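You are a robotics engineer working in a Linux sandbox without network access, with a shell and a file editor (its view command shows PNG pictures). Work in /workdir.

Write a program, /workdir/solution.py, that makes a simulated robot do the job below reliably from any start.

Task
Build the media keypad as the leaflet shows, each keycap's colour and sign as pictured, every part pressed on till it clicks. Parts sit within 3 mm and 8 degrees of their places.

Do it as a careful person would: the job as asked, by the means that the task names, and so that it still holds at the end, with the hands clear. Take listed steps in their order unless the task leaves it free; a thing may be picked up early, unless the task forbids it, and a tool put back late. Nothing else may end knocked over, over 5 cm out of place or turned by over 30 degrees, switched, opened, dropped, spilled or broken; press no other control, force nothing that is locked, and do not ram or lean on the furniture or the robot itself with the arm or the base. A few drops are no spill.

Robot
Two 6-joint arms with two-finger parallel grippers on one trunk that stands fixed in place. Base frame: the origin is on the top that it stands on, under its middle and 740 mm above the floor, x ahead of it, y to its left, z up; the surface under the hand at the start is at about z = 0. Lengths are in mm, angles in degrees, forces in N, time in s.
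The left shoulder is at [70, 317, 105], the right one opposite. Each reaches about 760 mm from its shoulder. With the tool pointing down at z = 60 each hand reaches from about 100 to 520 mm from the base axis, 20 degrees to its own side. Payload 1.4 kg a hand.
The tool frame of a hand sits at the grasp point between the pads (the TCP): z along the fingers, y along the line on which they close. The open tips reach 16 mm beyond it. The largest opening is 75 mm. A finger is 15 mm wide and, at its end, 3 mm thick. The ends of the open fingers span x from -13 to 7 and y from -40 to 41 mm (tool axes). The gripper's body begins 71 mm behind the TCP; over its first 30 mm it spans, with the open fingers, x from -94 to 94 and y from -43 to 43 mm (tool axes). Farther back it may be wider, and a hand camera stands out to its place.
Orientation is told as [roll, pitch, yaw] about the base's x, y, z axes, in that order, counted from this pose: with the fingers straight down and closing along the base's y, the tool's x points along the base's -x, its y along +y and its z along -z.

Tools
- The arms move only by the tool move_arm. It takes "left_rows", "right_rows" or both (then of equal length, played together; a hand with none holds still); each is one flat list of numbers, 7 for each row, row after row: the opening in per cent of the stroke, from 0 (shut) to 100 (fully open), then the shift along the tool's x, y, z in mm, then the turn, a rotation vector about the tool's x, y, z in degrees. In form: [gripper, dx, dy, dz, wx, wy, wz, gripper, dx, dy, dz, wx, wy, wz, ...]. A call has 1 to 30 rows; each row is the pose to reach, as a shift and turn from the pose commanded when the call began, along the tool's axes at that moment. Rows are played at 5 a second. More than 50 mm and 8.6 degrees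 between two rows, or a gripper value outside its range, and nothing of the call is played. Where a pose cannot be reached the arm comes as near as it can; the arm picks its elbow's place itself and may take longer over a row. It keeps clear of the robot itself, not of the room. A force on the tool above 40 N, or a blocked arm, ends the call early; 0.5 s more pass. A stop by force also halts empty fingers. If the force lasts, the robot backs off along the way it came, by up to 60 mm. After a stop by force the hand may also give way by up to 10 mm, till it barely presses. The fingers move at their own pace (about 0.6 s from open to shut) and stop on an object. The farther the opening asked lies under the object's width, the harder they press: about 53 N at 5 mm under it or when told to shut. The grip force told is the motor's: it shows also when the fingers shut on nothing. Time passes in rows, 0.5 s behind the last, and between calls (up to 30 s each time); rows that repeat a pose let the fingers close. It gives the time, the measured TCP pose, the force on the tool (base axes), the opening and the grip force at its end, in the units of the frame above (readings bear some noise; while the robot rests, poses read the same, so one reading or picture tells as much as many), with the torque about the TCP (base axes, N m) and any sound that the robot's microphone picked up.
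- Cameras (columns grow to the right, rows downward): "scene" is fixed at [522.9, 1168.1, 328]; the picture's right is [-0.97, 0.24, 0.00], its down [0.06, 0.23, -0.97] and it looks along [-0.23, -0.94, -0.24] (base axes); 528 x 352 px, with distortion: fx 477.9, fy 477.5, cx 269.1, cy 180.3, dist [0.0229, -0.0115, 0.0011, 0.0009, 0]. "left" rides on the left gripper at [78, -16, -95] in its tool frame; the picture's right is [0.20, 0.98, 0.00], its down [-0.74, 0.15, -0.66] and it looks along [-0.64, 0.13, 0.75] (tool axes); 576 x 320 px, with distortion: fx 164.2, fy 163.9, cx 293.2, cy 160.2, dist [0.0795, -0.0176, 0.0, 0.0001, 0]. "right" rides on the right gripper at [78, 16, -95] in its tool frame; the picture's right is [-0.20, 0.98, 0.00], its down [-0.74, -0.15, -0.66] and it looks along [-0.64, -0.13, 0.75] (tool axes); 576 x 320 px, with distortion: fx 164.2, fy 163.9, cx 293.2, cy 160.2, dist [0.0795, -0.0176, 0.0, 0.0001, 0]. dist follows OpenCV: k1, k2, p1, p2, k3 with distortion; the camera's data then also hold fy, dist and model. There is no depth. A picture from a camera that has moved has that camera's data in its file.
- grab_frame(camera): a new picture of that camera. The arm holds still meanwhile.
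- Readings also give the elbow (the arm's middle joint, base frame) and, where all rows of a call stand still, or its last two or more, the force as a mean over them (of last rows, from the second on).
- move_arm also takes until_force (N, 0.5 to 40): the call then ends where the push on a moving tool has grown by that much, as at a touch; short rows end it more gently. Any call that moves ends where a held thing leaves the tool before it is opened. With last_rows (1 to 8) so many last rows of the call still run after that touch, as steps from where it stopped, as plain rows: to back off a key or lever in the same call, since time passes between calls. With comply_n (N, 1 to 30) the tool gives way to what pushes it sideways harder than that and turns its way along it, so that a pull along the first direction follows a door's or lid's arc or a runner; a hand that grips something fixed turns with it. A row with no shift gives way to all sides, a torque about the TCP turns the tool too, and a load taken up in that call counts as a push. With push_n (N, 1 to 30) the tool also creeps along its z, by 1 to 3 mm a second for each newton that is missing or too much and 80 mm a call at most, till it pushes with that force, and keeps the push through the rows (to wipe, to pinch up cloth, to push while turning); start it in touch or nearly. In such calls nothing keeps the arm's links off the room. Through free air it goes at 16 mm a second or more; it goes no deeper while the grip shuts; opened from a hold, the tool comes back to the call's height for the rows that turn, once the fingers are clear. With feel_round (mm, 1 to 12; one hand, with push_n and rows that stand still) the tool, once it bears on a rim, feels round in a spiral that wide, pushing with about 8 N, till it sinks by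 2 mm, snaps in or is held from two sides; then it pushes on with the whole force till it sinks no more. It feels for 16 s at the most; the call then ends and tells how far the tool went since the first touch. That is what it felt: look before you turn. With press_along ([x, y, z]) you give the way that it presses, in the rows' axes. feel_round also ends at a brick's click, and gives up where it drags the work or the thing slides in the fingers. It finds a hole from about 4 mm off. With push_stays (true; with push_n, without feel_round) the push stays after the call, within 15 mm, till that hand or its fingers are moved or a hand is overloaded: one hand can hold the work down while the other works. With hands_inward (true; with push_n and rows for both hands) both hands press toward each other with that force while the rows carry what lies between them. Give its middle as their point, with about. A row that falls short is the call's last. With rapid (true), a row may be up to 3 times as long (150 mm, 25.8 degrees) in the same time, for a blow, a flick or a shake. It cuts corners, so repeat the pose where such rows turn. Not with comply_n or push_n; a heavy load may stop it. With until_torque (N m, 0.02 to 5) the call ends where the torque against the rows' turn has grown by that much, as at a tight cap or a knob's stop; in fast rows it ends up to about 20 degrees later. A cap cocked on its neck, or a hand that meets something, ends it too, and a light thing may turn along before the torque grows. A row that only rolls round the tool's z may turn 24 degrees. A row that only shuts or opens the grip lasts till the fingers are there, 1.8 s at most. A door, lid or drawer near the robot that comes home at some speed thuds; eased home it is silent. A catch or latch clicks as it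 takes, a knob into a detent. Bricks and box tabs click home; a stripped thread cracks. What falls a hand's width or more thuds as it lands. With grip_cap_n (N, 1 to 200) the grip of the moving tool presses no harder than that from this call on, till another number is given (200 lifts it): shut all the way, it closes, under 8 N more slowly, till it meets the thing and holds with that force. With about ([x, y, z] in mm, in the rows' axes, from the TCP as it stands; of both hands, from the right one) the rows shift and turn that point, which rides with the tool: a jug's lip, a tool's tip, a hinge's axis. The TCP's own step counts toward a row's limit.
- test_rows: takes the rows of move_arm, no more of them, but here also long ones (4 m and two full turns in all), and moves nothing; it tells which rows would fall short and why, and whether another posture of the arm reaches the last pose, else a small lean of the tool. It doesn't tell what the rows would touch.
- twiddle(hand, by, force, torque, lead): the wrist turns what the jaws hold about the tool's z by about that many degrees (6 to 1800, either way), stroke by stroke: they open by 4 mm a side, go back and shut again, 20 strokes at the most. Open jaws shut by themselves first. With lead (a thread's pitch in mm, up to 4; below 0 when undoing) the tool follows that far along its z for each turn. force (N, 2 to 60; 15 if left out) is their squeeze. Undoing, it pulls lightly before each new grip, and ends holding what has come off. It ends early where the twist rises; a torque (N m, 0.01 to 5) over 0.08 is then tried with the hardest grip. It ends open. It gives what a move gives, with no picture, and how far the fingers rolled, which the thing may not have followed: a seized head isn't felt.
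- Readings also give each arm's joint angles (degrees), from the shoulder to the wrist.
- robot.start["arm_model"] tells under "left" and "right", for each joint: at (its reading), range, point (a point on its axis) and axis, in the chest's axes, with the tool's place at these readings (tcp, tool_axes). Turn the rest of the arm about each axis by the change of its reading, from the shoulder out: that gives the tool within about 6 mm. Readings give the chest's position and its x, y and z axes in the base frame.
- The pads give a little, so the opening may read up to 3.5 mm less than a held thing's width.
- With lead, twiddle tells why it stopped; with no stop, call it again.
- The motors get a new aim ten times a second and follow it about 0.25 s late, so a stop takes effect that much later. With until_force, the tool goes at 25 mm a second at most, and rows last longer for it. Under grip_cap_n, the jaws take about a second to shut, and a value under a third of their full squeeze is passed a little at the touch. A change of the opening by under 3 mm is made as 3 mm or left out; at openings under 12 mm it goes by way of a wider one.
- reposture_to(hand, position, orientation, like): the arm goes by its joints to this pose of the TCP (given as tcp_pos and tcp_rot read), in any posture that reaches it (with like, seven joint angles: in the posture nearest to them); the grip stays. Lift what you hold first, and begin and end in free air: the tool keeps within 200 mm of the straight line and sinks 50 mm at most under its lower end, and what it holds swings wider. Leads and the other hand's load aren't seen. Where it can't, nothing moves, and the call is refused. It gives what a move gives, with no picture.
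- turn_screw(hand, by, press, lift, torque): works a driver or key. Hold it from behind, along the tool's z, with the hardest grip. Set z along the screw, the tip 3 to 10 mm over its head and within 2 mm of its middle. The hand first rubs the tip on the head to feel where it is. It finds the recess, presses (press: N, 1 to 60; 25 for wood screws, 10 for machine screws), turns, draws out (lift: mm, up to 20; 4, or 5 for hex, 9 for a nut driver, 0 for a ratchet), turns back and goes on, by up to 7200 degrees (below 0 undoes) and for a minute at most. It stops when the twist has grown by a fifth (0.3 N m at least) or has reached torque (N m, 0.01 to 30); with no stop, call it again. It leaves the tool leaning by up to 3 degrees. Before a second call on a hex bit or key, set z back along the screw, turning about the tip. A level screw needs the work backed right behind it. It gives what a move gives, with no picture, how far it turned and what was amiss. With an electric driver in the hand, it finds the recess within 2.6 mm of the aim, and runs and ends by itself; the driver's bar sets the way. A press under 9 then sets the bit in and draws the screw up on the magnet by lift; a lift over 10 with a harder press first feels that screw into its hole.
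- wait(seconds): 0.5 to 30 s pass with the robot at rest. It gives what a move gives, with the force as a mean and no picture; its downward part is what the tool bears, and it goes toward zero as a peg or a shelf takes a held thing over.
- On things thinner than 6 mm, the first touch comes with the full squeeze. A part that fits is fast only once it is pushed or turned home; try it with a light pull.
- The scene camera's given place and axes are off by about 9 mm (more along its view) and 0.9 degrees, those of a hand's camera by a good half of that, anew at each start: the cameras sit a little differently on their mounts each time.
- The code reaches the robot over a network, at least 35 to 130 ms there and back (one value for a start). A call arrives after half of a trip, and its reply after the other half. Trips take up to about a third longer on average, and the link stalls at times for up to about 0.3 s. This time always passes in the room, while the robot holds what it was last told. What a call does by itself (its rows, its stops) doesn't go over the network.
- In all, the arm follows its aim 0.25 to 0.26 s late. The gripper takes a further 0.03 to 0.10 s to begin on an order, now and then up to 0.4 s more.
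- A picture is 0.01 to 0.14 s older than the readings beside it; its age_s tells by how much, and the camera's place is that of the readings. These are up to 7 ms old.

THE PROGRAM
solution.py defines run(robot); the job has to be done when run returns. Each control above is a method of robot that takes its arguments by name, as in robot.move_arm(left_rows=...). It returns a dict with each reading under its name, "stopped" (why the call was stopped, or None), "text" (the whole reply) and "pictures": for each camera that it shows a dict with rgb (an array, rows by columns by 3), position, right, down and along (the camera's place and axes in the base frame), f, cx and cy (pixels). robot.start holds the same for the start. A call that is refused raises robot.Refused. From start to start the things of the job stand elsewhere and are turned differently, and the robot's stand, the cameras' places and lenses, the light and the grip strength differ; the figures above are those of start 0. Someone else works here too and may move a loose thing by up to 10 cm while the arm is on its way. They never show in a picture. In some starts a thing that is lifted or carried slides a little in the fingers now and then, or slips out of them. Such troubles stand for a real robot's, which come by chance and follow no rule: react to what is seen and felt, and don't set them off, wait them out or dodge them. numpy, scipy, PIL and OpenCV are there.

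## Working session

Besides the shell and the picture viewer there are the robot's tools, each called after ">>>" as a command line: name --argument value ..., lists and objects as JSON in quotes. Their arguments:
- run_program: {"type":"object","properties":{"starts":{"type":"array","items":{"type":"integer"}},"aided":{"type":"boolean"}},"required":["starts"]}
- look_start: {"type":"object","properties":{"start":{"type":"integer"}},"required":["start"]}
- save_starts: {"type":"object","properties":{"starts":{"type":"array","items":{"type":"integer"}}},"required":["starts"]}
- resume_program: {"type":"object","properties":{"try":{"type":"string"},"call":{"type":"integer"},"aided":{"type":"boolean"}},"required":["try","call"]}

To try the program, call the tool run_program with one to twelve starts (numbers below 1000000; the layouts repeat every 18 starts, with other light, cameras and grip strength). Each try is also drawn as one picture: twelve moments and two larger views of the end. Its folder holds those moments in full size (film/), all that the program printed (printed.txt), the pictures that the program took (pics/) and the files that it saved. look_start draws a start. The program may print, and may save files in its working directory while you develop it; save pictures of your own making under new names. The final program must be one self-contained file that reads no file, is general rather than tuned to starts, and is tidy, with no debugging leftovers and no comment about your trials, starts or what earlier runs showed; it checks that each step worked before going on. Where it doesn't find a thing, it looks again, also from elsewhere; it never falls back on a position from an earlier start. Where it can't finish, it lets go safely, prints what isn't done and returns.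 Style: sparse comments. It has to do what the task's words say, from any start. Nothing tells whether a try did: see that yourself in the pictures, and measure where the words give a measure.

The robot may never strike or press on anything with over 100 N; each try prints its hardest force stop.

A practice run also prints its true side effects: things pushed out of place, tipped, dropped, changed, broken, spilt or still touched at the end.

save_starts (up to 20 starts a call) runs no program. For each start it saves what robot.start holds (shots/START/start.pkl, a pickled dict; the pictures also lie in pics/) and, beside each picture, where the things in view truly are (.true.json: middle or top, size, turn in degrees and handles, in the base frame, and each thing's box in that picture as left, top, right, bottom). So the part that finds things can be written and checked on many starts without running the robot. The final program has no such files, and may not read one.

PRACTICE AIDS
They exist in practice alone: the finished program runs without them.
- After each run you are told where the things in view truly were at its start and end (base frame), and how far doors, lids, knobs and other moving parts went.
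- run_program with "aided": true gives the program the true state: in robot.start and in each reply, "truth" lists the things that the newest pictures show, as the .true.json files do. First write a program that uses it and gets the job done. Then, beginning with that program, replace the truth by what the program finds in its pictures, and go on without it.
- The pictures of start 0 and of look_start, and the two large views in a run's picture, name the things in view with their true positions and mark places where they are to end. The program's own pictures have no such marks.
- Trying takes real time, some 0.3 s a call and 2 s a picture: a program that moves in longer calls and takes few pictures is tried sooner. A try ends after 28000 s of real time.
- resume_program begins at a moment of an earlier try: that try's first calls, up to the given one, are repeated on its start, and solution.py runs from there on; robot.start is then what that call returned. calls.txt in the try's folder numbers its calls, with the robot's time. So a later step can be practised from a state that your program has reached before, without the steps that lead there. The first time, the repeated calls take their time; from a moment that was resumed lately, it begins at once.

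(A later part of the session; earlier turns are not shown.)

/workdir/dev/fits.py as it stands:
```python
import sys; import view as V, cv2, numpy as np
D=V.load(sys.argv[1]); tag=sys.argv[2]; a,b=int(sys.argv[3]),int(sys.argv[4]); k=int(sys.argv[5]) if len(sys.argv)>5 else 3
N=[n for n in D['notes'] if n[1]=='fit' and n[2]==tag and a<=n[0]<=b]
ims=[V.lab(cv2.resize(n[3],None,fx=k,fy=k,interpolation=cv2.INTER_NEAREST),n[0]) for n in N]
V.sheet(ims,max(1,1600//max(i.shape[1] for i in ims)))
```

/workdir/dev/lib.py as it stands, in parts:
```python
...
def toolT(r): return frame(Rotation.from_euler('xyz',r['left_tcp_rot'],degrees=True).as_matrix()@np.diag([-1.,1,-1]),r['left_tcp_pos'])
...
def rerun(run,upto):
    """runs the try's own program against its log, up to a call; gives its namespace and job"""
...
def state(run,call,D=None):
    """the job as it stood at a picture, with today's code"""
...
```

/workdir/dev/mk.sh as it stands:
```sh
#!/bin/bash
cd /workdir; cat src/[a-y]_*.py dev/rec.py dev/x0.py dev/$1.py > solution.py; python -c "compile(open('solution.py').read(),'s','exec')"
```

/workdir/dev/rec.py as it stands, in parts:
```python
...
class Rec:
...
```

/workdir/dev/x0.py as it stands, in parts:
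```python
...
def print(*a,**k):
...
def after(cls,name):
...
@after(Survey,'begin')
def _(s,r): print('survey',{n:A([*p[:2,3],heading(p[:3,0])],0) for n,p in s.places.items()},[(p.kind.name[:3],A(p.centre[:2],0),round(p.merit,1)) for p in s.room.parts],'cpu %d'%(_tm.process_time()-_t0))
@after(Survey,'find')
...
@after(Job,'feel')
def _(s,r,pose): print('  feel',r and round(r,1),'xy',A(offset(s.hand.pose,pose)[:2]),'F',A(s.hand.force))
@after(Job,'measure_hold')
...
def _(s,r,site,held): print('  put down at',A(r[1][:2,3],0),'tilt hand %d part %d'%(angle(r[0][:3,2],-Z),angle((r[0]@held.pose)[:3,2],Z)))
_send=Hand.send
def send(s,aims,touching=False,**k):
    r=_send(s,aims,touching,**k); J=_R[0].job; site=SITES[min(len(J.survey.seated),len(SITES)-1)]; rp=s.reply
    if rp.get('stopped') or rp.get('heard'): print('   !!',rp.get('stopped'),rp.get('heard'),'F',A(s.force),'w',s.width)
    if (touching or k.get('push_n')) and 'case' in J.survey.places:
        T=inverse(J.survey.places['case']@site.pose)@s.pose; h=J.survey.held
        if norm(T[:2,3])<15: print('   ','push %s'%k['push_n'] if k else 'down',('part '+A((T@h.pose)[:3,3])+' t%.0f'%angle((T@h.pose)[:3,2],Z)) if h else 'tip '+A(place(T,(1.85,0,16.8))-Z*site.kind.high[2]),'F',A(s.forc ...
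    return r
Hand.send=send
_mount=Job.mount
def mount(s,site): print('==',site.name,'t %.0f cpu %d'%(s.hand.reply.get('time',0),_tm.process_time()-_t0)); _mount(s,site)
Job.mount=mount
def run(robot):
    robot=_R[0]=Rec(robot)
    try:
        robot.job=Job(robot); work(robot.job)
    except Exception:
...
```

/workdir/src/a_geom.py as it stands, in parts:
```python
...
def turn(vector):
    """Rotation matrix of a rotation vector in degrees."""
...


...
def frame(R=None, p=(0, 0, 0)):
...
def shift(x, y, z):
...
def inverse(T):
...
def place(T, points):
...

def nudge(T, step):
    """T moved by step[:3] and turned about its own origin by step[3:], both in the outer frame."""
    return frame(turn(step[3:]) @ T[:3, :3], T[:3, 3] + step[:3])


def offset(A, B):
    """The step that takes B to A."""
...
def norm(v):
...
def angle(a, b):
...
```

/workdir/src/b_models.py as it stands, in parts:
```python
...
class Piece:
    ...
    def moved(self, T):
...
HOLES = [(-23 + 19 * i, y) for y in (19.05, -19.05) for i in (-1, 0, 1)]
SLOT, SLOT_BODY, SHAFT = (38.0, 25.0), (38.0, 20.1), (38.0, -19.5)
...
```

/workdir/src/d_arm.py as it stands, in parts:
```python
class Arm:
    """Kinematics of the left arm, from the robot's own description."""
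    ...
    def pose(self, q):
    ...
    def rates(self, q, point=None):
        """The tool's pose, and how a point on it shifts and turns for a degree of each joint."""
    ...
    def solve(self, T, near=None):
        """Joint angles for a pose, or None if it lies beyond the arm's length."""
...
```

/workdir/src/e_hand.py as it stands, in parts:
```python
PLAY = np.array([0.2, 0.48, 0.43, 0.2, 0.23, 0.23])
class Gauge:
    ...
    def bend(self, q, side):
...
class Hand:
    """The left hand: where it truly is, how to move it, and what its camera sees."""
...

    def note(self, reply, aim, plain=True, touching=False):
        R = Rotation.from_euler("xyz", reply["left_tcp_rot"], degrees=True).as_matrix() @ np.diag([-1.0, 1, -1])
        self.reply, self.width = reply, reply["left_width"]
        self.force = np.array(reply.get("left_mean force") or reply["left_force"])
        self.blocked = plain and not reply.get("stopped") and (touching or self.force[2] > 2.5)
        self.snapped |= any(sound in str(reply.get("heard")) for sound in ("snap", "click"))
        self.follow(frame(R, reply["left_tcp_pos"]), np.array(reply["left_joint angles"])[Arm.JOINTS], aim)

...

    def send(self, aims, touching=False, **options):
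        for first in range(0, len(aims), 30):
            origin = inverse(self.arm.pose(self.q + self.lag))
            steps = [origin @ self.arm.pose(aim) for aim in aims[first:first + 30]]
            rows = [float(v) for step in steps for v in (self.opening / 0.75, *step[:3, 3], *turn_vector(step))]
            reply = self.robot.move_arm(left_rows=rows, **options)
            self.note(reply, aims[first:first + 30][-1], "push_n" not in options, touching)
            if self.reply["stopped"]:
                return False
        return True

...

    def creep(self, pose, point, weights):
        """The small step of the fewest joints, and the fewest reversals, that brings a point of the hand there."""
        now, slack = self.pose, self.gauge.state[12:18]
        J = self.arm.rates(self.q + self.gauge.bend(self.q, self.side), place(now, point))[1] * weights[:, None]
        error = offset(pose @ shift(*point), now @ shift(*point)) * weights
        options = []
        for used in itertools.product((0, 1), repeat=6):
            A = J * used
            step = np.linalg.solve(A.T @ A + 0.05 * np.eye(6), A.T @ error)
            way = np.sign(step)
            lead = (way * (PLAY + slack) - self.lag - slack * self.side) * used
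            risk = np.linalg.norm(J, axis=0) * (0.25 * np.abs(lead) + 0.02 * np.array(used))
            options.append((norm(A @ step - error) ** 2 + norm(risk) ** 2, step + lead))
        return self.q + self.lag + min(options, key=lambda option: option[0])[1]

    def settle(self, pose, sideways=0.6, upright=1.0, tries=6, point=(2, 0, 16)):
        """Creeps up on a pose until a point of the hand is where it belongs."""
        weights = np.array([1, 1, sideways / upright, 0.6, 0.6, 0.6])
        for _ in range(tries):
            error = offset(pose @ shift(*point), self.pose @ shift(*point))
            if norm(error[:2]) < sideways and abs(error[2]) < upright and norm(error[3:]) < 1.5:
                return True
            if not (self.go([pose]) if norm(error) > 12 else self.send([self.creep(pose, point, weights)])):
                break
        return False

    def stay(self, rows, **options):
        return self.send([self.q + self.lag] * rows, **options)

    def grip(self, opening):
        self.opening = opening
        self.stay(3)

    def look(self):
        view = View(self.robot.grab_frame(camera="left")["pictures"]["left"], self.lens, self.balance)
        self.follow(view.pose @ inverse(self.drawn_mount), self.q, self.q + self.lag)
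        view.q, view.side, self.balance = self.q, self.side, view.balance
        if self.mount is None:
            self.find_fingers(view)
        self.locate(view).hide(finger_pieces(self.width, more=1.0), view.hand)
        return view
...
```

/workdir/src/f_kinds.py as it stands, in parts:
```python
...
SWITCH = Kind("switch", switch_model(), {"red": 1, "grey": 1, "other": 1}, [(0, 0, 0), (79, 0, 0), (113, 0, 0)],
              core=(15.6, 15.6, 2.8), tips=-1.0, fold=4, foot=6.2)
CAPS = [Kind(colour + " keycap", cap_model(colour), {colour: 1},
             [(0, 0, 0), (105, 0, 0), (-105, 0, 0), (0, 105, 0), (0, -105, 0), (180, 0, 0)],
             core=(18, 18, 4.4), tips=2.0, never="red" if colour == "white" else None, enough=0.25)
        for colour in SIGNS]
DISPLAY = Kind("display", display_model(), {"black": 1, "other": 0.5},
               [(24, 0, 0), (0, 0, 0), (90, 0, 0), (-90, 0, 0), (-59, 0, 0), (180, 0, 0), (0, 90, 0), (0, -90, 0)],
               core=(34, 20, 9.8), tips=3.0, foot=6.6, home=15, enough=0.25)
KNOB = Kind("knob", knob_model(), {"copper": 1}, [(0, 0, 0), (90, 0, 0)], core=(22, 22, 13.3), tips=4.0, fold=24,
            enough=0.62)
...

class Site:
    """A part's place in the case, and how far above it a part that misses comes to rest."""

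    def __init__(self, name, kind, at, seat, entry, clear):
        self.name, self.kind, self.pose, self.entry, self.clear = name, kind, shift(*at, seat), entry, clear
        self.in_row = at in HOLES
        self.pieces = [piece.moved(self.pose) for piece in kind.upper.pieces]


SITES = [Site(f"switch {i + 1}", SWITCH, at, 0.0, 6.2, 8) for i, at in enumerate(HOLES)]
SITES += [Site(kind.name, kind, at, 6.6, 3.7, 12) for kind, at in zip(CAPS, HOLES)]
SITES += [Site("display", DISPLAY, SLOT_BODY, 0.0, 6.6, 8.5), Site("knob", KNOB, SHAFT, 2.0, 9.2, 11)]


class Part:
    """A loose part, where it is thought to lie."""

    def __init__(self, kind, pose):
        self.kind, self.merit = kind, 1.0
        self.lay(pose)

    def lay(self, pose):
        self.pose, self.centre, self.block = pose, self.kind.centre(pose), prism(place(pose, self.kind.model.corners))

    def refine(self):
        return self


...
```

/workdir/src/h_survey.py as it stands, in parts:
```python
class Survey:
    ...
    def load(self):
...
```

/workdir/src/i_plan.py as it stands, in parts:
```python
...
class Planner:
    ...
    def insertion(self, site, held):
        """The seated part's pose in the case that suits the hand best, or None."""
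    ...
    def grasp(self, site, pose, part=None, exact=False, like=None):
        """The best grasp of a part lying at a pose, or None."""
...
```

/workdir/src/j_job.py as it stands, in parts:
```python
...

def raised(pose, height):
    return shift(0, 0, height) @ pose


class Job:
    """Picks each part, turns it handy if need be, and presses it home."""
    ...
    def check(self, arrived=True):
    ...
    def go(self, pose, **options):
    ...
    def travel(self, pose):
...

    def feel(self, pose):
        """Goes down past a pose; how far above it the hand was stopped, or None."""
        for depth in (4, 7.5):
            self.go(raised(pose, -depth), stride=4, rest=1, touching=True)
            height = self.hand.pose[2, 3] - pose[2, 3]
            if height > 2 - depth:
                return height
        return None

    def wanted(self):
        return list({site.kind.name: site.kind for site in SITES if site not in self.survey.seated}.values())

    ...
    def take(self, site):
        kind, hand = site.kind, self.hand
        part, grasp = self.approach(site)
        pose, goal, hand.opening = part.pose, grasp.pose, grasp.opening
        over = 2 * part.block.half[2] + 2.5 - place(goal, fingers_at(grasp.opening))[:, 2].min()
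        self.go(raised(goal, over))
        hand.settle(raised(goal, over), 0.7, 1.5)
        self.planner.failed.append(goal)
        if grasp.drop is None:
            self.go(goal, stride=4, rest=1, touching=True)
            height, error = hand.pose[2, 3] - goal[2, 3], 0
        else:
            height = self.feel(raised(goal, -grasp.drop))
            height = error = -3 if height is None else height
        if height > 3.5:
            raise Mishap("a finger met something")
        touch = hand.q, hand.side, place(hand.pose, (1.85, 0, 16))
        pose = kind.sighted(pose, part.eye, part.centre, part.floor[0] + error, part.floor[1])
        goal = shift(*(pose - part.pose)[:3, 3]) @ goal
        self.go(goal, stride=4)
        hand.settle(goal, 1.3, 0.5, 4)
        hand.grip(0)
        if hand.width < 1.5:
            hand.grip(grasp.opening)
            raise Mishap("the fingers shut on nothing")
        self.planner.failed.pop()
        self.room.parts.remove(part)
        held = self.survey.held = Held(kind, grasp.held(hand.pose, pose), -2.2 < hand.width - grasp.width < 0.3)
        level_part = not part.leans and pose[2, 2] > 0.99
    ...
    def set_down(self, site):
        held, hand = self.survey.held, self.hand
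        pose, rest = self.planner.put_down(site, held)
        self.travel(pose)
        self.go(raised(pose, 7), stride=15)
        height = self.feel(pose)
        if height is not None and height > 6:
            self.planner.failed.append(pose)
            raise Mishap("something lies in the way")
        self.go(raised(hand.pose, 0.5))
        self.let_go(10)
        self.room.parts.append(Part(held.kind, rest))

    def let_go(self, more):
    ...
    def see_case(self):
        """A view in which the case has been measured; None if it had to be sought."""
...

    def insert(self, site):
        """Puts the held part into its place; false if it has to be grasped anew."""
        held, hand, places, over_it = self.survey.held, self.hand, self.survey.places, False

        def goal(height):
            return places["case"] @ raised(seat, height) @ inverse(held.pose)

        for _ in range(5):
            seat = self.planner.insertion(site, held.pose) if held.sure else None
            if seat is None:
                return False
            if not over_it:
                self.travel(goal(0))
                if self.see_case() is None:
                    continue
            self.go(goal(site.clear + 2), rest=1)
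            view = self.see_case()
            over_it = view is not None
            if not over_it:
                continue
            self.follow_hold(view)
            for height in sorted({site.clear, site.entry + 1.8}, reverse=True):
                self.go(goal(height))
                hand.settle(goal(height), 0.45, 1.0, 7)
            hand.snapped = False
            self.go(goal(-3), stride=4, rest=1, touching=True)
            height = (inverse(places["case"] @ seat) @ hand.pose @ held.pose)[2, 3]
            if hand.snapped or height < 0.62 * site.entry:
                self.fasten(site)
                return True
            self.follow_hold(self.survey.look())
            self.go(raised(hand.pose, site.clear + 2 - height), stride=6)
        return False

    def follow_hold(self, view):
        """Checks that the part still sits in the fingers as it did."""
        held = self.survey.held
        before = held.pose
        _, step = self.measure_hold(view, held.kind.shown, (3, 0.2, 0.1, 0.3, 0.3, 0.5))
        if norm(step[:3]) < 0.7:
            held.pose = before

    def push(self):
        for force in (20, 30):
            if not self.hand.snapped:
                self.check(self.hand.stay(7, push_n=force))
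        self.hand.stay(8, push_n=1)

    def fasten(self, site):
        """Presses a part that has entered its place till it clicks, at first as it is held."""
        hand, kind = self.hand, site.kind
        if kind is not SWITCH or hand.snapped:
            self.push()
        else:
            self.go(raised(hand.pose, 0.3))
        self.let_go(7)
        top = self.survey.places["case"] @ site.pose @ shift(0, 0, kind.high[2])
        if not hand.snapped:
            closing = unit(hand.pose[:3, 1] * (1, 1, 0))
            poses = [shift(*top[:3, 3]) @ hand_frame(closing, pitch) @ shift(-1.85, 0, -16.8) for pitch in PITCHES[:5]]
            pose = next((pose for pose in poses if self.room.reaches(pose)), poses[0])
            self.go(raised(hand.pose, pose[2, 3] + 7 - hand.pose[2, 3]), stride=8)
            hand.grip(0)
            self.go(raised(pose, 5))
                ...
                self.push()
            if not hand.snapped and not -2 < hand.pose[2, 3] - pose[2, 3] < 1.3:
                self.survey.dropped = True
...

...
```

```bash
cd /workdir/dev; cat > calls.py <<'E'
import sys; import view as V, numpy as np
np.set_printoptions(precision=1,suppress=True,linewidth=200)
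L=V.load(sys.argv[1])['log']
for c in range(int(sys.argv[2]),int(sys.argv[3])+1):
    n,k,o=L[c-1]
    if n!='move_arm': print(c,n); continue
    r=np.array(k['left_rows']).reshape(-1,7)
    print(c,len(r),r[-1],{a:b for a,b in k.items() if a!='left_rows'} or '','pos',o['left_tcp_pos'],'q',np.array(o['left_joint angles'])[[0,1,3,4,5,6]],'F',o.get('left_mean force') or o['left_force'],o.get('stopped') or '',o.get('heard') or '')
E
python calls.py 019_start12 64 91; python calls.py 019_start12 136 141
```

```text
64 1 [32.8 -0.2 -0.3 -9.4  0.   0.   0. ]  pos [370.0, 342.5, 64.2] q [ -2.3  17.4  98.4  64.9  89.7 -44.5] F [2.0, 0.0, 0.2]  
65 27 [  32.8   65.7  117.     3.1    0.7   -0.8 -166.8]  pos [400.0, 472.5, 65.5] q [-33.8  24.1  89.   66.6  89.3  90.4] F [-0.8, -0.7, -0.7]  
66 2 [32.8  2.1  2.5 25.6 -0.1 -0.9  0.6]  pos [401.9, 472.4, 46.1] q [-33.4  24.6  92.7  61.6  89.8  90.7] F [-0.4, 0.7, 0.8]  
67 grab_frame
68 1 [32.9  4.9  6.6 14.6 -0.2  0.9  2.2]  pos [398.7, 465.8, 29.7] q [-33.   24.9  96.1  58.4  89.6  89.7] F [0.1, 0.6, -0.3]  
69 1 [ 32.9  -2.4  -6.4 -11.    2.8  -0.9   0.1]  pos [400.8, 467.8, 30.7] q [-33.   24.3  96.8  57.   89.7  89.4] F [0.8, 1.0, 0.4]  
70 1 [32.9 -0.9 -2.9 -4.2  1.  -0.3 -0.9]  pos [401.5, 468.7, 34.6] q [-33.   23.7  96.7  57.   89.8  89.8] F [-0.6, -0.7, -0.3]  
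71 1 [32.9 -0.6 -1.4 -0.3  0.4 -0.2 -0.1]  pos [400.8, 470.4, 35.0] q [-33.1  23.6  96.7  57.   90.1  89.8] F [1.9, 0.3, 0.3]  
72 1 [32.9  1.6 -1.  -0.   0.3  0.   0.1]  pos [402.0, 469.6, 35.0] q [-32.9  23.6  96.6  56.9  90.2  89.8] F [-1.2, -0.4, -1.0]  
73 7 [32.9 -2.3  2.2 28.1 -2.   1.1  0.1]  pos [406.3, 474.3, 17.7] q [-33.4  25.8  97.8  53.2  89.7  89.5] F [-1.0, 0.0, 0.3]  
74 2 [ 32.9   5.5  -4.5 -18.9   1.4   0.    0.7]  pos [407.0, 470.9, 23.0] q [-33.   25.6  96.7  54.9  89.5  89.4] F [-0.6, -1.2, -0.9]  
75 1 [32.9 -1.8  3.8  1.3 -1.  -1.7 -0.5]  pos [404.0, 468.7, 23.0] q [-32.5  25.5  96.7  55.9  90.4  90.2] F [-0.1, 0.2, -0.1]  
76 1 [32.9 -0.4  0.5  1.  -0.1 -1.5  0.2]  pos [403.3, 468.6, 22.0] q [-31.8  25.4  96.7  56.   92.1  90.7] F [0.5, 1.1, -0.1]  
77 1 [32.9  0.  -0.1  0.1  0.  -0.1 -0.2]  pos [403.4, 468.6, 22.0] q [-31.8  25.5  96.7  56.   92.1  90.7] F [-1.0, 0.0, -0.8]  
78 1 [32.9 -0.  -0.1  0.1  0.  -0.1 -0.1]  pos [403.4, 468.9, 22.0] q [-31.9  25.5  96.7  56.   92.1  90.6] F [0.0, 0.1, -1.5]  
79 3 [0. 0. 0. 0. 0. 0. 0.]  pos [403.7, 469.0, 22.2] q [-31.9  25.4  96.7  56.   92.1  91. ] F [0.38, 0.51, -0.09]  
80 grab_frame
81 4 [  0.   -2.   -1.4 -48.8  -0.   -0.    0. ]  pos [403.3, 468.0, 69.0] q [-31.7  22.9  89.5  65.9  92.1  91.2] F [0.3, -0.2, -0.9]  
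82 27 [  0.  108.1  93.7  -6.    7.9   3.8 166.3]  pos [386.7, 330.3, 72.2] q [ -0.8  18.1  95.1  64.9  88.4 -44. ] F [1.4, 0.5, 0.6]  
83 grab_frame
84 3 [ 0.   1.1 -0.1 36.6  0.7  0.   1.2]  pos [387.6, 329.8, 42.0] q [ -0.8  19.  100.9  57.5  88.  -45.3] F [-0.8, 0.0, -0.2]  
85 grab_frame
86 1 [ 0.   0.9  5.6  0.8  0.5 -0.2 -0.7]  pos [386.6, 330.9, 36.0] q [ -1.3  20.2 100.7  57.7  87.2 -45.7] F [-2.8, -1.5, -0.1]  
87 1 [ 0.   0.   2.4 -2.3 -0.2 -0.2 -0.2]  pos [387.9, 333.3, 38.5] q [ -1.7  20.3 100.   58.3  87.1 -46. ] F [-0.1, -0.5, -1.3]  
88 1 [ 0.  -0.7 -0.2  0.6  0.2 -0.1 -0. ]  pos [388.1, 333.1, 38.4] q [ -1.7  20.3 100.   58.3  87.1 -46. ] F [-0.2, 0.0, 0.4]  
89 1 [ 0.  -0.5 -0.2 -0.1  0.1 -0.1  0. ]  pos [388.4, 332.5, 38.5] q [ -1.7  20.3 100.   58.2  86.8 -46. ] F [-0.5, -0.2, 0.2]  
90 3 [ 0.   1.2 -3.6  9.  -0.8  0.9  0.1]  pos [390.8, 331.1, 37.7] q [ -1.   20.2 100.3  57.2  87.9 -45.3] F [1.9, 0.3, 5.0]  
91 5 [0. 0. 0. 0. 0. 0. 0.] {'push_n': 16, 'feel_round': 5} pos [391.2, 334.9, 36.9] q [ -2.2  19.5 101.3  56.2  86.6 -46.5] F [-0.56, -0.68, 8.86]  
136 grab_frame
137 1 [32.9 -2.8  0.8  9.3  1.1  0.4  2.2]  pos [324.7, 452.4, 34.3] q [-30.3  19.9 102.   58.2  88.2  -4.2] F [0.3, -0.4, 0.4]  
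138 1 [32.9 -1.1 -0.6  0.2  0.2 -0.3  0. ]  pos [324.4, 452.1, 33.0] q [-30.2  20.2 102.   58.2  88.3  -4.2] F [-0.4, -1.0, 0.9]  
139 1 [32.9 -2.6 -0.8 -6.7  0.1 -1.6  0.1]  pos [325.3, 452.0, 32.9] q [-30.4  20.2 101.9  58.1  87.8  -4.3] F [0.1, 0.0, -0.7]  
140 1 [32.9 -0.7  0.  -2.  -0.  -0.5  0.1]  pos [326.1, 452.2, 34.4] q [-30.4  19.9 101.9  57.9  87.7  -4.6] F [-0.3, -0.2, -1.1]  
141 7 [32.9  2.1 -1.1 27.4 -0.9  1.3 -0.2]  pos [329.2, 451.4, 16.5] q [-29.8  20.9 104.7  53.3  88.2  -4.1] F [0.2, 0.2, 1.5]  
```

```bash
cd /workdir/dev; cat > t32.py <<'E'
from lib import *
def track(run,upto=9999):
    D=V.load(run); arm=Arm(D['start']); C=toolT(D['start']); q0=np.array(D['start']['left_joint angles'])[Arm.JOINTS]; q0=arm.solve(C,q0); qc=q0; out=[]
    for i,(n,k,o) in enumerate(D['log'][:upto]):
        if n!='move_arm': continue
        r=np.array(k['left_rows']).reshape(-1,7); C=C@frame(turn(r[-1,4:]),r[-1,1:4])
        q=arm.solve(toolT(o),np.array(o['left_joint angles'])[Arm.JOINTS]); 
        if o.get('stopped'): C=toolT(o)
        c=arm.solve(C,q); F=o.get('left_mean force') or o['left_force']
        out.append((i+1,c-q,q-q0,c-qc,F[2],'push_n' in k,len(r))); q0=q; qc=c
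    return out
if __name__=='__main__':
    for c,lag,dq,dc,F,p,n in track(sys.argv[1]):
        if int(sys.argv[2])<=c<=int(sys.argv[3]): print('%3d %2d'%(c,n),'lag',' '.join('%5.2f'%x for x in lag),' dq',' '.join('%5.1f'%x for x in dq),' dc',' '.join('%5.1f'%x for x in dc),'F %.1f'%F,'P'*p)
E
python t32.py 019_start12 24 91
```

```text
Traceback (most recent call last):
  File "/workdir/dev/t32.py", line 13, in <module>
    for c,lag,dq,dc,F,p,n in track(sys.argv[1]):
                             ~~~~~^^^^^^^^^^^^^
  File "/workdir/dev/t32.py", line 10, in track
    out.append((i+1,c-q,q-q0,c-qc,F[2],'push_n' in k,len(r))); q0=q; qc=c
                    ~^~
TypeError: unsupported operand type(s) for -: 'NoneType' and 'float'
```

```bash
cd /workdir/dev; sed -i 's/c=arm.solve(C,q); F=/c=arm.solve(C,q); c=q if c is None else c; F=/' t32.py; python t32.py 019_start12 19 91
```

```text
 19  2 lag -0.19 -0.80  0.59 -0.25 -0.13  0.53  dq  -0.3  -0.4   0.1  -0.3  -0.2   0.3  dc  -0.4  -1.5   1.3  -0.8  -0.8   0.2 F 0.8 
 22  9 lag  0.07 -0.19  0.02  0.66  0.26  0.03  dq  50.9 -13.3  12.9  10.2  -0.5   0.1  dc  51.1 -12.7  12.4  11.1  -0.1  -0.4 F 0.3 
 24 20 lag -0.09  0.51 -0.74 -0.36 -0.38 -0.02  dq -120.5   0.7  -2.9  -7.8   1.1  -0.4  dc -120.6   1.4  -3.7  -8.9   0.5  -0.5 F -1.1 
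 26  8 lag  0.53  0.33  0.03 -0.22  0.21  0.38  dq  45.2   0.7   0.3  -0.8  -1.4   0.0  dc  45.8   0.5   1.0  -0.7  -0.8   0.4 F 0.1 
 28  6 lag -0.33  1.09 -1.37  0.54  0.14  0.27  dq -10.5  35.9 -32.7   6.3   1.0   2.4  dc -11.3  36.7 -34.0   7.1   0.9   2.3 F -1.9 
 29  2 lag -0.01  0.67  0.39 -0.17 -0.30  0.16  dq  -0.7   2.0   2.5  -4.1  -0.6  -0.6  dc  -0.3   1.6   4.3  -4.8  -1.0  -0.7 F 1.3 
 31  1 lag  0.43  0.36  0.74 -0.44 -0.20 -0.13  dq   1.2   0.8   1.4  -1.8  -0.1  -0.5  dc   1.7   0.4   1.8  -2.1  -0.0  -0.8 F 1.4 
 32  7 lag  0.34  1.21  0.72 -1.20  0.03 -0.02  dq   0.1   0.3   3.5  -4.1   0.4  -0.4  dc   0.1   1.2   3.5  -4.9   0.6  -0.3 F 2.1 
 33  2 lag -0.07  0.56 -0.83  0.29 -0.44  0.26  dq  -0.3   0.0  -0.4   0.8  -0.2   0.3  dc  -0.7  -0.6  -1.9   2.3  -0.7   0.6 F 0.3 
 34  1 lag -0.16  0.39 -0.57  0.25 -0.44  0.25  dq   0.0   0.2  -1.0   0.4  -0.0   0.0  dc  -0.1   0.0  -0.8   0.4  -0.0  -0.0 F 0.1 
 35  3 lag -0.11  0.34 -0.23 -0.04 -0.44  0.20  dq  -0.1   0.0  -0.3   0.3   0.0   0.0  dc   0.0   0.0  -0.0   0.0   0.0   0.0 F 0.2 
 37  4 lag -0.08 -0.71 -0.80  0.33 -0.24  0.13  dq  -0.1  -2.2  -7.4   9.9  -0.2   0.0  dc  -0.0  -3.2  -8.0  10.2  -0.0  -0.0 F -1.8 
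 38 12 lag  0.35 -0.41 -0.01  0.00 -0.09 -0.32  dq  22.7 -12.0  15.2  -4.8  -0.9 -45.3  dc  23.1 -11.7  16.0  -5.2  -0.7 -45.8 F -0.4 
 40  3 lag  0.26  0.61  0.17 -0.03  0.52 -0.22  dq   0.2   2.0   4.5  -6.5   0.6  -0.3  dc   0.1   3.0   4.6  -6.5   1.2  -0.2 F 0.0 
 42  1 lag  0.15  0.62 -0.83 -0.25 -0.18  0.08  dq   0.4   0.7   0.1  -0.2   0.0   0.7  dc   0.2   0.7  -0.9  -0.5  -0.7   1.0 F 0.2 
 43  1 lag  0.20  0.30 -0.56 -0.30 -0.10 -0.23  dq  -0.1   0.3  -0.4  -0.1  -0.1  -0.6  dc   0.0  -0.0  -0.2  -0.2  -0.0  -1.0 F -0.9 
 44  1 lag  0.18  0.24 -0.57  0.44 -0.10 -0.24  dq   0.0   0.1  -0.1   0.0   0.0   0.0  dc   0.0  -0.0  -0.1   0.8  -0.0   0.0 F 0.4 
 45  1 lag  0.10  0.25 -0.61  0.44 -0.17 -0.22  dq   0.1  -0.0  -0.0   0.4   0.1  -0.0  dc  -0.0   0.0  -0.1   0.4   0.0   0.0 F -0.4 
 46  1 lag  0.13  0.23 -0.65  0.44  0.34  0.41  dq  -0.0   0.0  -0.0   0.0   0.1   0.4  dc   0.0  -0.0  -0.1  -0.0   0.7   1.0 F -1.4 
 47  3 lag -0.32  0.23  1.18 -1.06 -0.38  0.35  dq  -0.3  -0.0   0.4  -0.7  -0.2   0.2  dc  -0.8  -0.0   2.2  -2.2  -0.9   0.1 F 4.9 
 48  5 lag  0.72  1.13  0.05  0.21  1.13  0.86  dq  -1.0  -0.9   1.1  -1.3  -1.5  -0.5  dc   0.0  -0.0   0.0  -0.0   0.0   0.0 F 8.8 P
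 50  1 lag  0.81  0.55 -0.09 -0.05  1.27  0.87  dq  -0.1   0.6  -0.8   0.7  -0.1  -0.0  dc   0.0   0.0  -0.9   0.5   0.0  -0.0 F 7.7 
 51  3 lag  0.75  0.63 -0.01 -0.22  1.41  0.81  dq   0.1  -0.1  -0.1   0.2  -0.1   0.1  dc  -0.0  -0.0   0.0  -0.0  -0.0  -0.0 F 0.3 
 52  2 lag  1.24 -0.73 -1.51  1.23  0.79  1.30  dq  -0.4   0.7  -0.9   0.9   0.6  -0.5  dc   0.0  -0.7  -2.4   2.3   0.0   0.0 F -0.8 
 53  3 lag  1.27 -0.82 -1.33  0.86  0.93  1.25  dq  -0.0   0.1  -0.2   0.4  -0.1   0.1  dc  -0.0   0.0  -0.0   0.0  -0.0  -0.0 F -0.1 
 54  1 lag  2.24 -1.68 -1.57  2.00  0.78  2.05  dq   1.2  -0.1  -1.1   1.2   2.6   1.2  dc   2.2  -1.0  -1.3   2.3   2.4   2.0 F -0.4 
 55  1 lag  1.94 -1.47 -1.59  2.36  0.34  2.08  dq   1.0  -0.4  -0.0   0.6   0.4   0.4  dc   0.7  -0.2  -0.0   0.9  -0.0   0.4 F -0.1 
 56  1 lag  1.86 -1.42 -1.56  2.17  0.41  1.97  dq   0.1  -0.1  -0.0   0.6  -0.0   0.3  dc   0.0   0.0  -0.0   0.5   0.1   0.2 F 0.1 
 57  1 lag  1.85 -0.28 -1.50  2.06  0.41  1.96  dq  -0.0   0.3  -0.3   0.1   0.2  -0.0  dc  -0.0   1.4  -0.2  -0.0   0.2  -0.0 F -1.1 
 58  1 lag  1.80 -0.38 -1.44  1.98  0.31  1.91  dq   0.0   0.4  -0.1   0.1   0.1   0.0  dc  -0.0   0.3  -0.0  -0.0   0.0  -0.0 F 0.3 
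 59  2 lag  1.28 -0.63  0.08  1.24 -0.40  1.56  dq  -0.6   0.2   0.8  -1.4  -0.8  -0.6  dc  -1.1  -0.1   2.3  -2.2  -1.5  -0.9 F 5.1 
 60  7 lag  1.25  0.22 -1.25  2.70 -0.55  1.52  dq   0.0  -0.9   1.3  -1.5   0.2   0.0  dc  -0.0  -0.0  -0.0   0.0   0.0  -0.0 F 14.2 P
 61  7 lag  1.12  0.92 -2.51  3.91 -0.77  1.29  dq   0.1  -0.7   1.3  -1.2   0.2   0.2  dc  -0.0  -0.0   0.0  -0.0   0.0  -0.0 F 24.7 P
 62  8 lag  1.13  0.53 -1.46  2.90 -0.84  1.30  dq  -0.0   0.4  -1.0   1.0   0.1  -0.0  dc   0.0   0.0  -0.0   0.0  -0.0   0.0 F 11.0 P
 63  2 lag  1.46 -1.27 -2.85  3.43 -0.52  1.55  dq  -0.4  -0.2  -3.1   5.0  -0.3  -0.3  dc  -0.1  -2.0  -4.5   5.6   0.0  -0.1 F -1.5 
 64  1 lag  1.41 -1.59 -2.54  3.31 -0.37  1.46  dq   0.1  -0.0  -2.0   2.2  -0.1   0.1  dc   0.0  -0.3  -1.7   2.1  -0.0  -0.0 F 0.2 
 65 27 lag  0.92 -1.73 -0.60  2.30 -0.33  1.50  dq -31.5   6.7  -9.4   1.7  -0.4 134.8  dc -32.0   6.5  -7.5   0.7  -0.4 134.8 F -0.7 
 66  2 lag  1.35 -1.52  0.43  1.98  0.12  1.31  dq   0.4   0.4   3.8  -5.0   0.4   0.4  dc   0.8   0.7   4.8  -5.4   0.9   0.2 F 0.8 
 68  1 lag  1.24 -1.84  0.59  1.84 -0.62  0.54  dq   0.5   0.3   3.4  -3.2  -0.1  -1.0  dc   0.4   0.0   3.6  -3.4  -0.9  -1.8 F -0.3 
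 69  1 lag  1.28 -3.06 -0.16  2.29  0.20  0.83  dq  -0.0  -0.6   0.6  -1.3   0.1  -0.3  dc  -0.0  -1.8  -0.2  -0.9   0.9  -0.0 F 0.4 
 70  1 lag  1.29 -3.04 -0.32  2.14  0.42  1.35  dq  -0.0  -0.7   0.1  -0.1   0.1   0.4  dc   0.0  -0.7  -0.1  -0.2   0.3   0.9 F -0.3 
 71  1 lag  1.39 -3.03 -0.27  1.83  0.23  1.45  dq  -0.1  -0.1  -0.1   0.0   0.4  -0.0  dc  -0.0  -0.1  -0.0  -0.3   0.2   0.1 F 0.3 
 72  1 lag  1.43 -3.07 -0.21  1.66  0.23  1.53  dq   0.2   0.0  -0.1  -0.1   0.0   0.1  dc   0.2   0.0  -0.0  -0.2   0.0   0.2 F -1.0 
 73  7 lag  0.98 -1.78  0.55  1.95 -0.46  0.90  dq  -0.5   2.1   1.1  -3.7  -0.5  -0.3  dc  -0.9   3.4   1.9  -3.4  -1.2  -1.0 F 0.3 
 74  2 lag  1.39 -3.14 -0.71  2.69 -0.21  1.11  dq   0.4  -0.1  -1.1   1.7  -0.2  -0.1  dc   0.8  -1.5  -2.3   2.4   0.1   0.1 F -0.9 
 75  1 lag  1.45 -2.92 -0.85  2.83  0.60  1.33  dq   0.4  -0.2   0.1   0.9   0.9   0.8  dc   0.5   0.0  -0.0   1.0   1.7   1.0 F -0.1 
 76  1 lag  1.34 -2.88 -0.85  2.79  0.37  1.28  dq   0.7  -0.0  -0.0   0.2   1.7   0.5  dc   0.6   0.0  -0.0   0.1   1.5   0.4 F -0.1 
 77  1 lag  1.40 -2.89 -0.83  2.78  0.51  1.52  dq   0.0   0.0  -0.0   0.0   0.0   0.0  dc   0.1   0.0  -0.0   0.0   0.1   0.2 F -0.8 
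 78  1 lag  1.50 -2.92 -0.78  2.77  0.66  1.73  dq  -0.0   0.0  -0.0   0.0  -0.0  -0.0  dc   0.1   0.0  -0.0   0.0   0.1   0.2 F -1.5 
 79  3 lag  1.48 -2.85 -0.85  2.85  0.64  1.41  dq   0.0  -0.1   0.1  -0.1   0.0   0.3  dc  -0.0   0.0  -0.0   0.0  -0.0  -0.0 F -0.1 
 81  4 lag  1.44 -2.31 -2.03  3.40  0.64  1.26  dq   0.1  -2.5  -7.3   9.9   0.0   0.2  dc   0.1  -2.0  -8.5  10.5   0.0   0.1 F -0.9 
 82 27 lag  1.84 -1.55 -1.70  2.81 -0.42  1.35  dq  31.0  -4.8   5.8  -1.1  -3.7 -135.2  dc  31.4  -4.0   6.1  -1.7  -4.8 -135.1 F 0.6 
 84  3 lag  1.85 -0.56 -1.47  2.75 -0.45  1.37  dq  -0.0   0.9   5.7  -7.3  -0.5  -1.3  dc  -0.0   1.9   6.0  -7.4  -0.5  -1.3 F -0.2 
 86  1 lag  1.35 -0.81 -2.38  2.94 -0.23  1.36  dq  -0.6   1.3  -0.3   0.2  -0.8  -0.4  dc  -1.1   1.0  -1.2   0.4  -0.6  -0.4 F -0.1 
 87  1 lag  1.47 -0.88 -2.23  2.67 -0.15  1.51  dq  -0.4   0.1  -0.7   0.6  -0.1  -0.2  dc  -0.3   0.0  -0.6   0.3   0.0  -0.1 F -1.3 
 88  1 lag  1.43 -0.78 -2.28  2.67 -0.39  1.57  dq   0.0   0.0  -0.0  -0.0  -0.0  -0.1  dc  -0.0   0.1  -0.1  -0.0  -0.2  -0.0 F 0.4 
 89  1 lag  1.44 -0.77 -2.28  2.69 -0.34  1.48  dq  -0.0  -0.0  -0.0  -0.0  -0.2   0.1  dc  -0.0   0.0  -0.0  -0.0  -0.2  -0.0 F 0.2 
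 90  3 lag  1.66 -0.74 -0.32  1.50 -0.15  1.68  dq   0.7  -0.1   0.3  -1.0   1.0   0.6  dc   0.9  -0.1   2.3  -2.2   1.2   0.8 F 5.0 
 91  5 lag  2.84 -0.05 -1.26  2.59  1.13  2.92  dq  -1.2  -0.7   0.9  -1.1  -1.3  -1.2  dc   0.0  -0.0   0.0  -0.0   0.0   0.0 F 8.9 P
```

```bash
cd /workdir/dev; cat > t33.py <<'E'
from t32 import *
def data(run):
    D=V.load(run); arm=Arm(D['start']); out=[]; q0=None; Fp=0
    for i,(n,k,o) in enumerate(D['log']):
        if n!='move_arm': continue
        r=np.array(k['left_rows']).reshape(-1,7); q=arm.solve(toolT(o),np.array(o['left_joint angles'])[Arm.JOINTS]); F=(o.get('left_mean force') or o['left_force'])[2]
        if q0 is not None:
            T0=arm.pose(q0); c=arm.solve(T0@frame(turn(r[-1,4:]),r[-1,1:4]),q)
            if c is not None: out.append(dict(c=i+1,dq=q-q0,dc=c-q0,n=len(r),mv=int((np.abs(np.diff(np.vstack([np.zeros(6),r[:,1:]]),axis=0)).max(1)>0.01).sum()),free=F<2.8 and Fp<2.8 and len(k)==1 and not o.get('stopped'),q=q,J=arm.rates(q,place(arm.pose(q),(2,0,16)))[1]))
        q0=q; Fp=F
    return out
if __name__=='__main__':
  for run in ('018_start0','018_start12','019_start12','019_start3'):
    d=data(run); print(run,len(d))
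    for j in range(6):
        same=[];rev=[]
        for a,b in zip(d,d[1:]):
            if a['free'] and b['free'] and b['mv']<=3 and abs(a['dq'][j])>0.3 and abs(b['dq'][j])>0.15 and abs(b['dc'][j])<8 and a['n']<6:
                e=(b['dq'][j]-b['dc'][j])*np.sign(b['dq'][j]); (same if a['dq'][j]*b['dq'][j]>0 else rev).append(e)
        print(' J',j,'same n%d %.2f sd %.2f'%(len(same),np.mean(same),np.std(same)),' rev n%d %.2f sd %.2f'%(len(rev),np.mean(rev),np.std(rev)))
E
python t33.py 2>/dev/null
```

```text
018_start0 169
 J 0 same n4 0.12 sd 0.11  rev n1 -0.54 sd 0.00
 J 1 same n14 0.16 sd 0.31  rev n7 -1.27 sd 0.43
 J 2 same n19 0.18 sd 0.42  rev n4 -0.63 sd 0.97
 J 3 same n20 0.10 sd 0.31  rev n5 -0.69 sd 0.32
 J 4 same n8 -0.05 sd 0.11  rev n4 -0.60 sd 0.27
 J 5 same n6 0.10 sd 0.19  rev n7 -0.59 sd 0.25
018_start12 730
 J 0 same n17 0.05 sd 0.11  rev n8 -0.46 sd 0.09
 J 1 same n23 0.15 sd 0.13  rev n19 -1.18 sd 0.29
 J 2 same n25 -0.02 sd 0.29  rev n14 -1.17 sd 0.24
 J 3 same n30 -0.12 sd 0.38  rev n10 -0.51 sd 0.33
 J 4 same n15 0.04 sd 0.16  rev n7 -0.63 sd 0.16
 J 5 same n25 0.06 sd 0.22  rev n8 -0.47 sd 0.30
019_start12 391
 J 0 same n16 0.11 sd 0.12  rev n3 -0.46 sd 0.08
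 J 1 same n28 0.28 sd 0.82  rev n15 -1.23 sd 0.21
 J 2 same n35 0.19 sd 0.38  rev n11 -0.93 sd 0.22
 J 3 same n44 0.15 sd 0.42  rev n19 -0.51 sd 0.44
 J 4 same n15 0.19 sd 0.19  rev n6 -0.66 sd 0.15
 J 5 same n21 0.05 sd 0.20  rev n16 -0.43 sd 0.22
019_start3 287
 J 0 same n11 0.03 sd 0.12  rev n9 -0.38 sd 0.15
 J 1 same n27 0.27 sd 0.88  rev n11 -1.07 sd 0.85
 J 2 same n27 0.32 sd 0.32  rev n17 -1.25 sd 0.59
 J 3 same n35 0.03 sd 0.36  rev n12 -0.47 sd 0.65
 J 4 same n15 0.15 sd 0.24  rev n8 -0.54 sd 0.44
 J 5 same n15 0.20 sd 0.22  rev n11 -0.45 sd 0.13
```

```bash
cd /workdir
cat > dev/sub.py <<'E'
def sub(f,a,b):
    f='/workdir/'+f; s=open(f).read(); assert s.count(a)==1,(f,s.count(a),a); open(f,'w').write(s.replace(a,b))
def between(f,a,b,new):
    f='/workdir/'+f; s=open(f).read(); assert s.count(a)==1,(f,s.count(a),a); i=s.index(a); j=s.index(b,i+1) if b else len(s); open(f,'w').write(s[:i]+new+s[j:])
E
cd dev; python - <<'E'
from sub import *
between('src/e_hand.py','    def creep(self','    def stay(self','''    def creep(self, pose, point, weights):
        """The small step of the fewest joints that brings a point of the hand there; the others rest mid-play."""
        now, slack = self.pose, self.gauge.state[12:18]
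        J = self.arm.rates(self.q + self.gauge.bend(self.q, self.side), place(now, point))[1] * weights[:, None]
        error = offset(pose @ shift(*point), now @ shift(*point)) * weights
        options = []
        for used in itertools.product((0, 1), repeat=6):
            A = J * used
            step = np.linalg.solve(A.T @ A + 0.05 * np.eye(6), A.T @ error)
            lead = (np.sign(step) * (PLAY + slack) - slack * self.side) * used
            risk = np.linalg.norm(J, axis=0) * (0.2 * np.abs(lead - self.lag) + 0.03) * used
            options.append((norm(A @ step - error) ** 2 + norm(risk) ** 2 + 9 * (not any(used)), step + lead))
        return self.q + min(options, key=lambda option: option[0])[1]

    def settle(self, pose, sideways=0.6, upright=1.0, tries=6, point=(2, 0, 16)):
        """Creeps up on a pose until a point of the hand is where it belongs."""
        weights = np.array([1, 1, sideways / upright, 0.4, 0.4, 0.4])
        for _ in range(tries):
            error = offset(pose @ shift(*point), self.pose @ shift(*point))
            if norm(error[:2]) < sideways and abs(error[2]) < upright and norm(error[3:]) < 2.2:
                return True
            if not (self.go([pose]) if norm(error) > 12 else self.send([self.creep(pose, point, weights)])):
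                break
        return False

    def slant(self, point):
        """How a point moves for each millimetre that the shoulder alone lowers it."""
        rate = self.arm.rates(self.q, point)[1][:3, 1]
        return rate / -rate[2]

    def sink(self, depth):
        """Lowers the hand by the shoulder alone, which keeps the other joints' play out of it."""
        lag = self.lag * self.blocked
        lag[1] = max(lag[1], PLAY[1])
        turned = np.eye(6)[1] * depth / -self.arm.rates(self.q)[1][2, 1]
        aims = list(np.linspace(self.q + lag, self.q + lag + turned, int(depth / 3) + 2)[1:])
        return self.send(aims + aims[-1:] * 2)

    def ease(self):
        """Takes back a push without moving."""
        for _ in range(3):
            if self.force[2] > 3.5:
                aim = self.arm.solve(raised(self.arm.pose(self.q + self.lag), self.force[2]), self.q)
                self.send(list(np.linspace(self.q + self.lag, aim, 3)[1:]) + [aim] * 2)

''')
sub('src/e_hand.py','''    def note(self, reply, aim, plain=True, touching=False):''','''    def note(self, reply, aim, plain=True):''')
sub('src/e_hand.py','''(touching or self.force[2] > 2.5)''','''self.force[2] > 2.5''')
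sub('src/e_hand.py','''    def send(self, aims, touching=False, **options):''','''    def send(self, aims, **options):''')
sub('src/e_hand.py','''"push_n" not in options, touching)''','''"push_n" not in options)''')
sub('src/a_geom.py','''def nudge(''','''def raised(pose, height):
    return shift(0, 0, height) @ pose


def nudge(''')
sub('src/j_job.py','''def raised(pose, height):
    return shift(0, 0, height) @ pose


''','')
between('src/j_job.py','    def feel(self','    def wanted','''    def lower(self, height, stride=4):
        """Straight up or down to a height, from where the hand stands."""
        self.go(raised(self.hand.pose, height - self.hand.pose[2, 3]), stride=stride, rest=2)

    def feel(self, height, beyond=4):
        """Goes on down till it bears on something; how far above a height that was, or None."""
        hand = self.hand
        for _ in range(5):
            left = hand.pose[2, 3] - height
            if hand.force[2] > 3.2:
                return left + 0.11 * hand.force[2]
            if left < -beyond:
                break
            self.check(hand.sink(2.5 if hand.blocked else max(left, 0) + 3.5))
        return None

''')
between('src/j_job.py','''        if grasp.drop is None:
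            self.go(goal''','''        if height > 3.5''','''        if grasp.drop is None:
            self.lower(goal[2, 3])
            height, error = hand.pose[2, 3] - goal[2, 3] if hand.blocked else 0, 0
        else:
            self.lower(goal[2, 3] - grasp.drop - 1)
            height = self.feel(goal[2, 3] - grasp.drop)
            height = error = -3 if height is None else height
''')
sub('src/j_job.py','''        self.go(goal, stride=4)
        hand.settle(goal, 1.3, 0.5, 4)''','''        self.lower(goal[2, 3])
        hand.settle(goal, 1.3, 0.5, 5)''')
sub('src/j_job.py','''        height = self.feel(pose)
''','''        self.lower(pose[2, 3] - 1)
        height = self.feel(pose[2, 3])
''')
sub('src/j_job.py','''        self.go(raised(hand.pose, 0.5))
        self.let_go(10)''','''        hand.ease()
        self.let_go(10)''')
between('src/j_job.py','    def insert(self','    def follow_hold','''    def insert(self, site):
        """Puts the held part into its place; false if it has to be grasped anew."""
        held, hand, places, over_it = self.survey.held, self.hand, self.survey.places, False

        def goal(height):
            return places["case"] @ raised(seat, height) @ inverse(held.pose)

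        for _ in range(6):
            seat = self.planner.insertion(site, held.pose) if held.sure else None
            if seat is None:
                return False
            if not over_it:
                self.travel(goal(0))
                if self.see_case() is None:
                    continue
            self.go(goal(site.clear + 2), stride=15, rest=1)
            view = self.see_case()
            over_it = view is not None
            if not over_it:
                continue
            self.follow_hold(view)
            foot = place(held.pose, (0, 0, -held.kind.foot))
            drift = hand.slant(place(hand.pose, foot)) * (site.entry - site.clear)
            hand.settle(shift(*drift) @ goal(site.entry), 0.45, 1.2, 8, foot)
            hand.snapped = False
            height = self.feel(goal(site.catch)[2, 3])
            if height is not None and height + site.catch < site.doubt:
                self.push()
                height = hand.pose[2, 3] - goal(site.catch)[2, 3]
                if hand.snapped or height + site.catch < 0.45 * site.entry:
                    self.fasten(site)
                    return True
            self.lower(goal(site.clear + 2)[2, 3], 6)
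        return False

''')
between('src/j_job.py','    def push(self','        top = self','''    def push(self):
        for force in (20, 30):
            if not self.hand.snapped:
                self.check(self.hand.stay(7, push_n=force))
        self.hand.ease()

    def fasten(self, site):
        """Lets go of a part in its place, and presses it with shut fingers if it has not clicked yet."""
        hand, kind = self.hand, site.kind
        self.let_go(7)
''')
between('src/j_job.py','''            self.go(raised(hand.pose, pose[2, 3] + 7''','''            if not hand.snapped and not''','''            self.lower(pose[2, 3] + 7, 8)
            hand.grip(0)
            over = shift(*hand.slant(top[:3, 3]) * -3) @ raised(pose, 1.5)
            hand.settle(over, 0.7, 1.2)
            height = self.feel(pose[2, 3] + 1.5)
            if height is not None and height < 3:
                self.push()
''')
between('src/f_kinds.py','class Site:','class Part:','''class Site:
    """A part's place in the case, and the heights above it at which a part catches, may have missed, and clears."""

    def __init__(self, name, kind, at, seat, heights):
        self.name, self.kind, self.pose, self.in_row = name, kind, shift(*at, seat), at in HOLES
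        self.catch, self.doubt, self.entry, self.clear = heights
        self.pieces = [piece.moved(self.pose) for piece in kind.upper.pieces]


SITES = [Site(f"switch {i + 1}", SWITCH, at, 0.0, (1.7, 4.8, 6.2, 8.7)) for i, at in enumerate(HOLES)]
SITES += [Site(kind.name, kind, at, 6.6, (1.0, 3.0, 3.7, 6.5)) for kind, at in zip(CAPS, HOLES)]
SITES += [Site("display", DISPLAY, SLOT_BODY, 0.0, (5.0, 8.5, 6.6, 9)), Site("knob", KNOB, SHAFT, 2.0, (7, 11, 9.2, 12))]


''')
sub('src/f_kinds.py','tips=-1.0','tips=0.5')
between('dev/x0.py','_send=Hand.send','_mount=','''_send=Hand.send
def send(s,aims,**k):
    r=_send(s,aims,**k); rp=s.reply
    if rp.get('stopped') or rp.get('heard'): print('   !!',rp.get('stopped'),rp.get('heard'),'F',A(s.force),'w',s.width)
    if k.get('push_n'): where(s,'push %s'%k['push_n'])
    return r
def where(s,tag):
    J=_R[0].job; site=SITES[min(len(J.survey.seated),len(SITES)-1)]
    if 'case' in J.survey.places:
        T=inverse(J.survey.places['case']@site.pose)@s.pose; h=J.survey.held
        if norm(T[:2,3])<15: print('    ',tag,('part '+A(place(T@h.pose,(0,0,-h.kind.foot))+Z*h.kind.foot)+' t%.0f'%angle((T@h.pose)[:3,2],Z)) if h else 'tip '+A(place(T,(1.85,0,16.8))-Z*site.kind.high[2]),'F%.0f'%s.force[2])
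Hand.send=send
after(Hand,'settle')(lambda s,r,*a: where(s,'settled' if r else 'unsettled'))
after(Hand,'sink')(lambda s,r,*a: where(s,'sink'))
after(Hand,'ease')(lambda s,r,*a: where(s,'eased'))
''')
sub('dev/x0.py','''def _(s,r,pose): print('  feel',r and round(r,1),'xy',A(offset(s.hand.pose,pose)[:2]),'F',A(s.hand.force))''','''def _(s,r,*a):
    if not s.survey.held or norm((s.hand.pose-s.survey.places['case'])[:2,3])>60: print('  feel',r and round(r,1),'F%.0f'%s.hand.force[2])''')
sub('dev/x0.py',"round(p.merit,1))","round(float(p.merit),1))")
E
sed -n '/def insert/,/def recover/p' ../src/j_job.py
```

```text
    def insert(self, site):
        """Puts the held part into its place; false if it has to be grasped anew."""
        held, hand, places, over_it = self.survey.held, self.hand, self.survey.places, False

        def goal(height):
            return places["case"] @ raised(seat, height) @ inverse(held.pose)

        for _ in range(6):
            seat = self.planner.insertion(site, held.pose) if held.sure else None
            if seat is None:
                return False
            if not over_it:
                self.travel(goal(0))
                if self.see_case() is None:
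                    continue
            self.go(goal(site.clear + 2), stride=15, rest=1)
            view = self.see_case()
            over_it = view is not None
            if not over_it:
                continue
            self.follow_hold(view)
            foot = place(held.pose, (0, 0, -held.kind.foot))
            drift = hand.slant(place(hand.pose, foot)) * (site.entry - site.clear)
            hand.settle(shift(*drift) @ goal(site.entry), 0.45, 1.2, 8, foot)
            hand.snapped = False
            height = self.feel(goal(site.catch)[2, 3])
            if height is not None and height + site.catch < site.doubt:
                self.push()
                height = hand.pose[2, 3] - goal(site.catch)[2, 3]
                if hand.snapped or height + site.catch < 0.45 * site.entry:
                    self.fasten(site)
                    return True
            self.lower(goal(site.clear + 2)[2, 3], 6)
        return False

    def follow_hold(self, view):
        """Checks that the part still sits in the fingers as it did."""
        held = self.survey.held
        before = held.pose
        _, step = self.measure_hold(view, held.kind.shown, (3, 0.2, 0.1, 0.3, 0.3, 0.5))
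        if norm(step[:3]) < 0.7:
            held.pose = before

    def push(self):
        for force in (20, 30):
            if not self.hand.snapped:
                self.check(self.hand.stay(7, push_n=force))
        self.hand.ease()

    def fasten(self, site):
        """Lets go of a part in its place, and presses it with shut fingers if it has not clicked yet."""
        hand, kind = self.hand, site.kind
        self.let_go(7)
        top = self.survey.places["case"] @ site.pose @ shift(0, 0, kind.high[2])
        if not hand.snapped:
            closing = unit(hand.pose[:3, 1] * (1, 1, 0))
            poses = [shift(*top[:3, 3]) @ hand_frame(closing, pitch) @ shift(-1.85, 0, -16.8) for pitch in PITCHES[:5]]
            pose = next((pose for pose in poses if self.room.reaches(pose)), poses[0])
            self.lower(pose[2, 3] + 7, 8)
            hand.grip(0)
            over = shift(*hand.slant(top[:3, 3]) * -3) @ raised(pose, 1.5)
            hand.settle(over, 0.7, 1.2)
            height = self.feel(pose[2, 3] + 1.5)
            if height is not None and height < 3:
                self.push()
            if not hand.snapped and not -2 < hand.pose[2, 3] - pose[2, 3] < 1.3:
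                self.survey.dropped = True
                self.room.parts.append(Part(kind, self.survey.places["case"] @ site.pose))
                raise Mishap("it did not go home")
        self.survey.seated.append(site)
        self.survey.dropped = False
        self.survey.probes["case"] = case_probes(min(len(self.survey.seated), 6))
        self.survey.set("case", self.survey.places["case"])
        self.room.lift()

    def recover(self):
```

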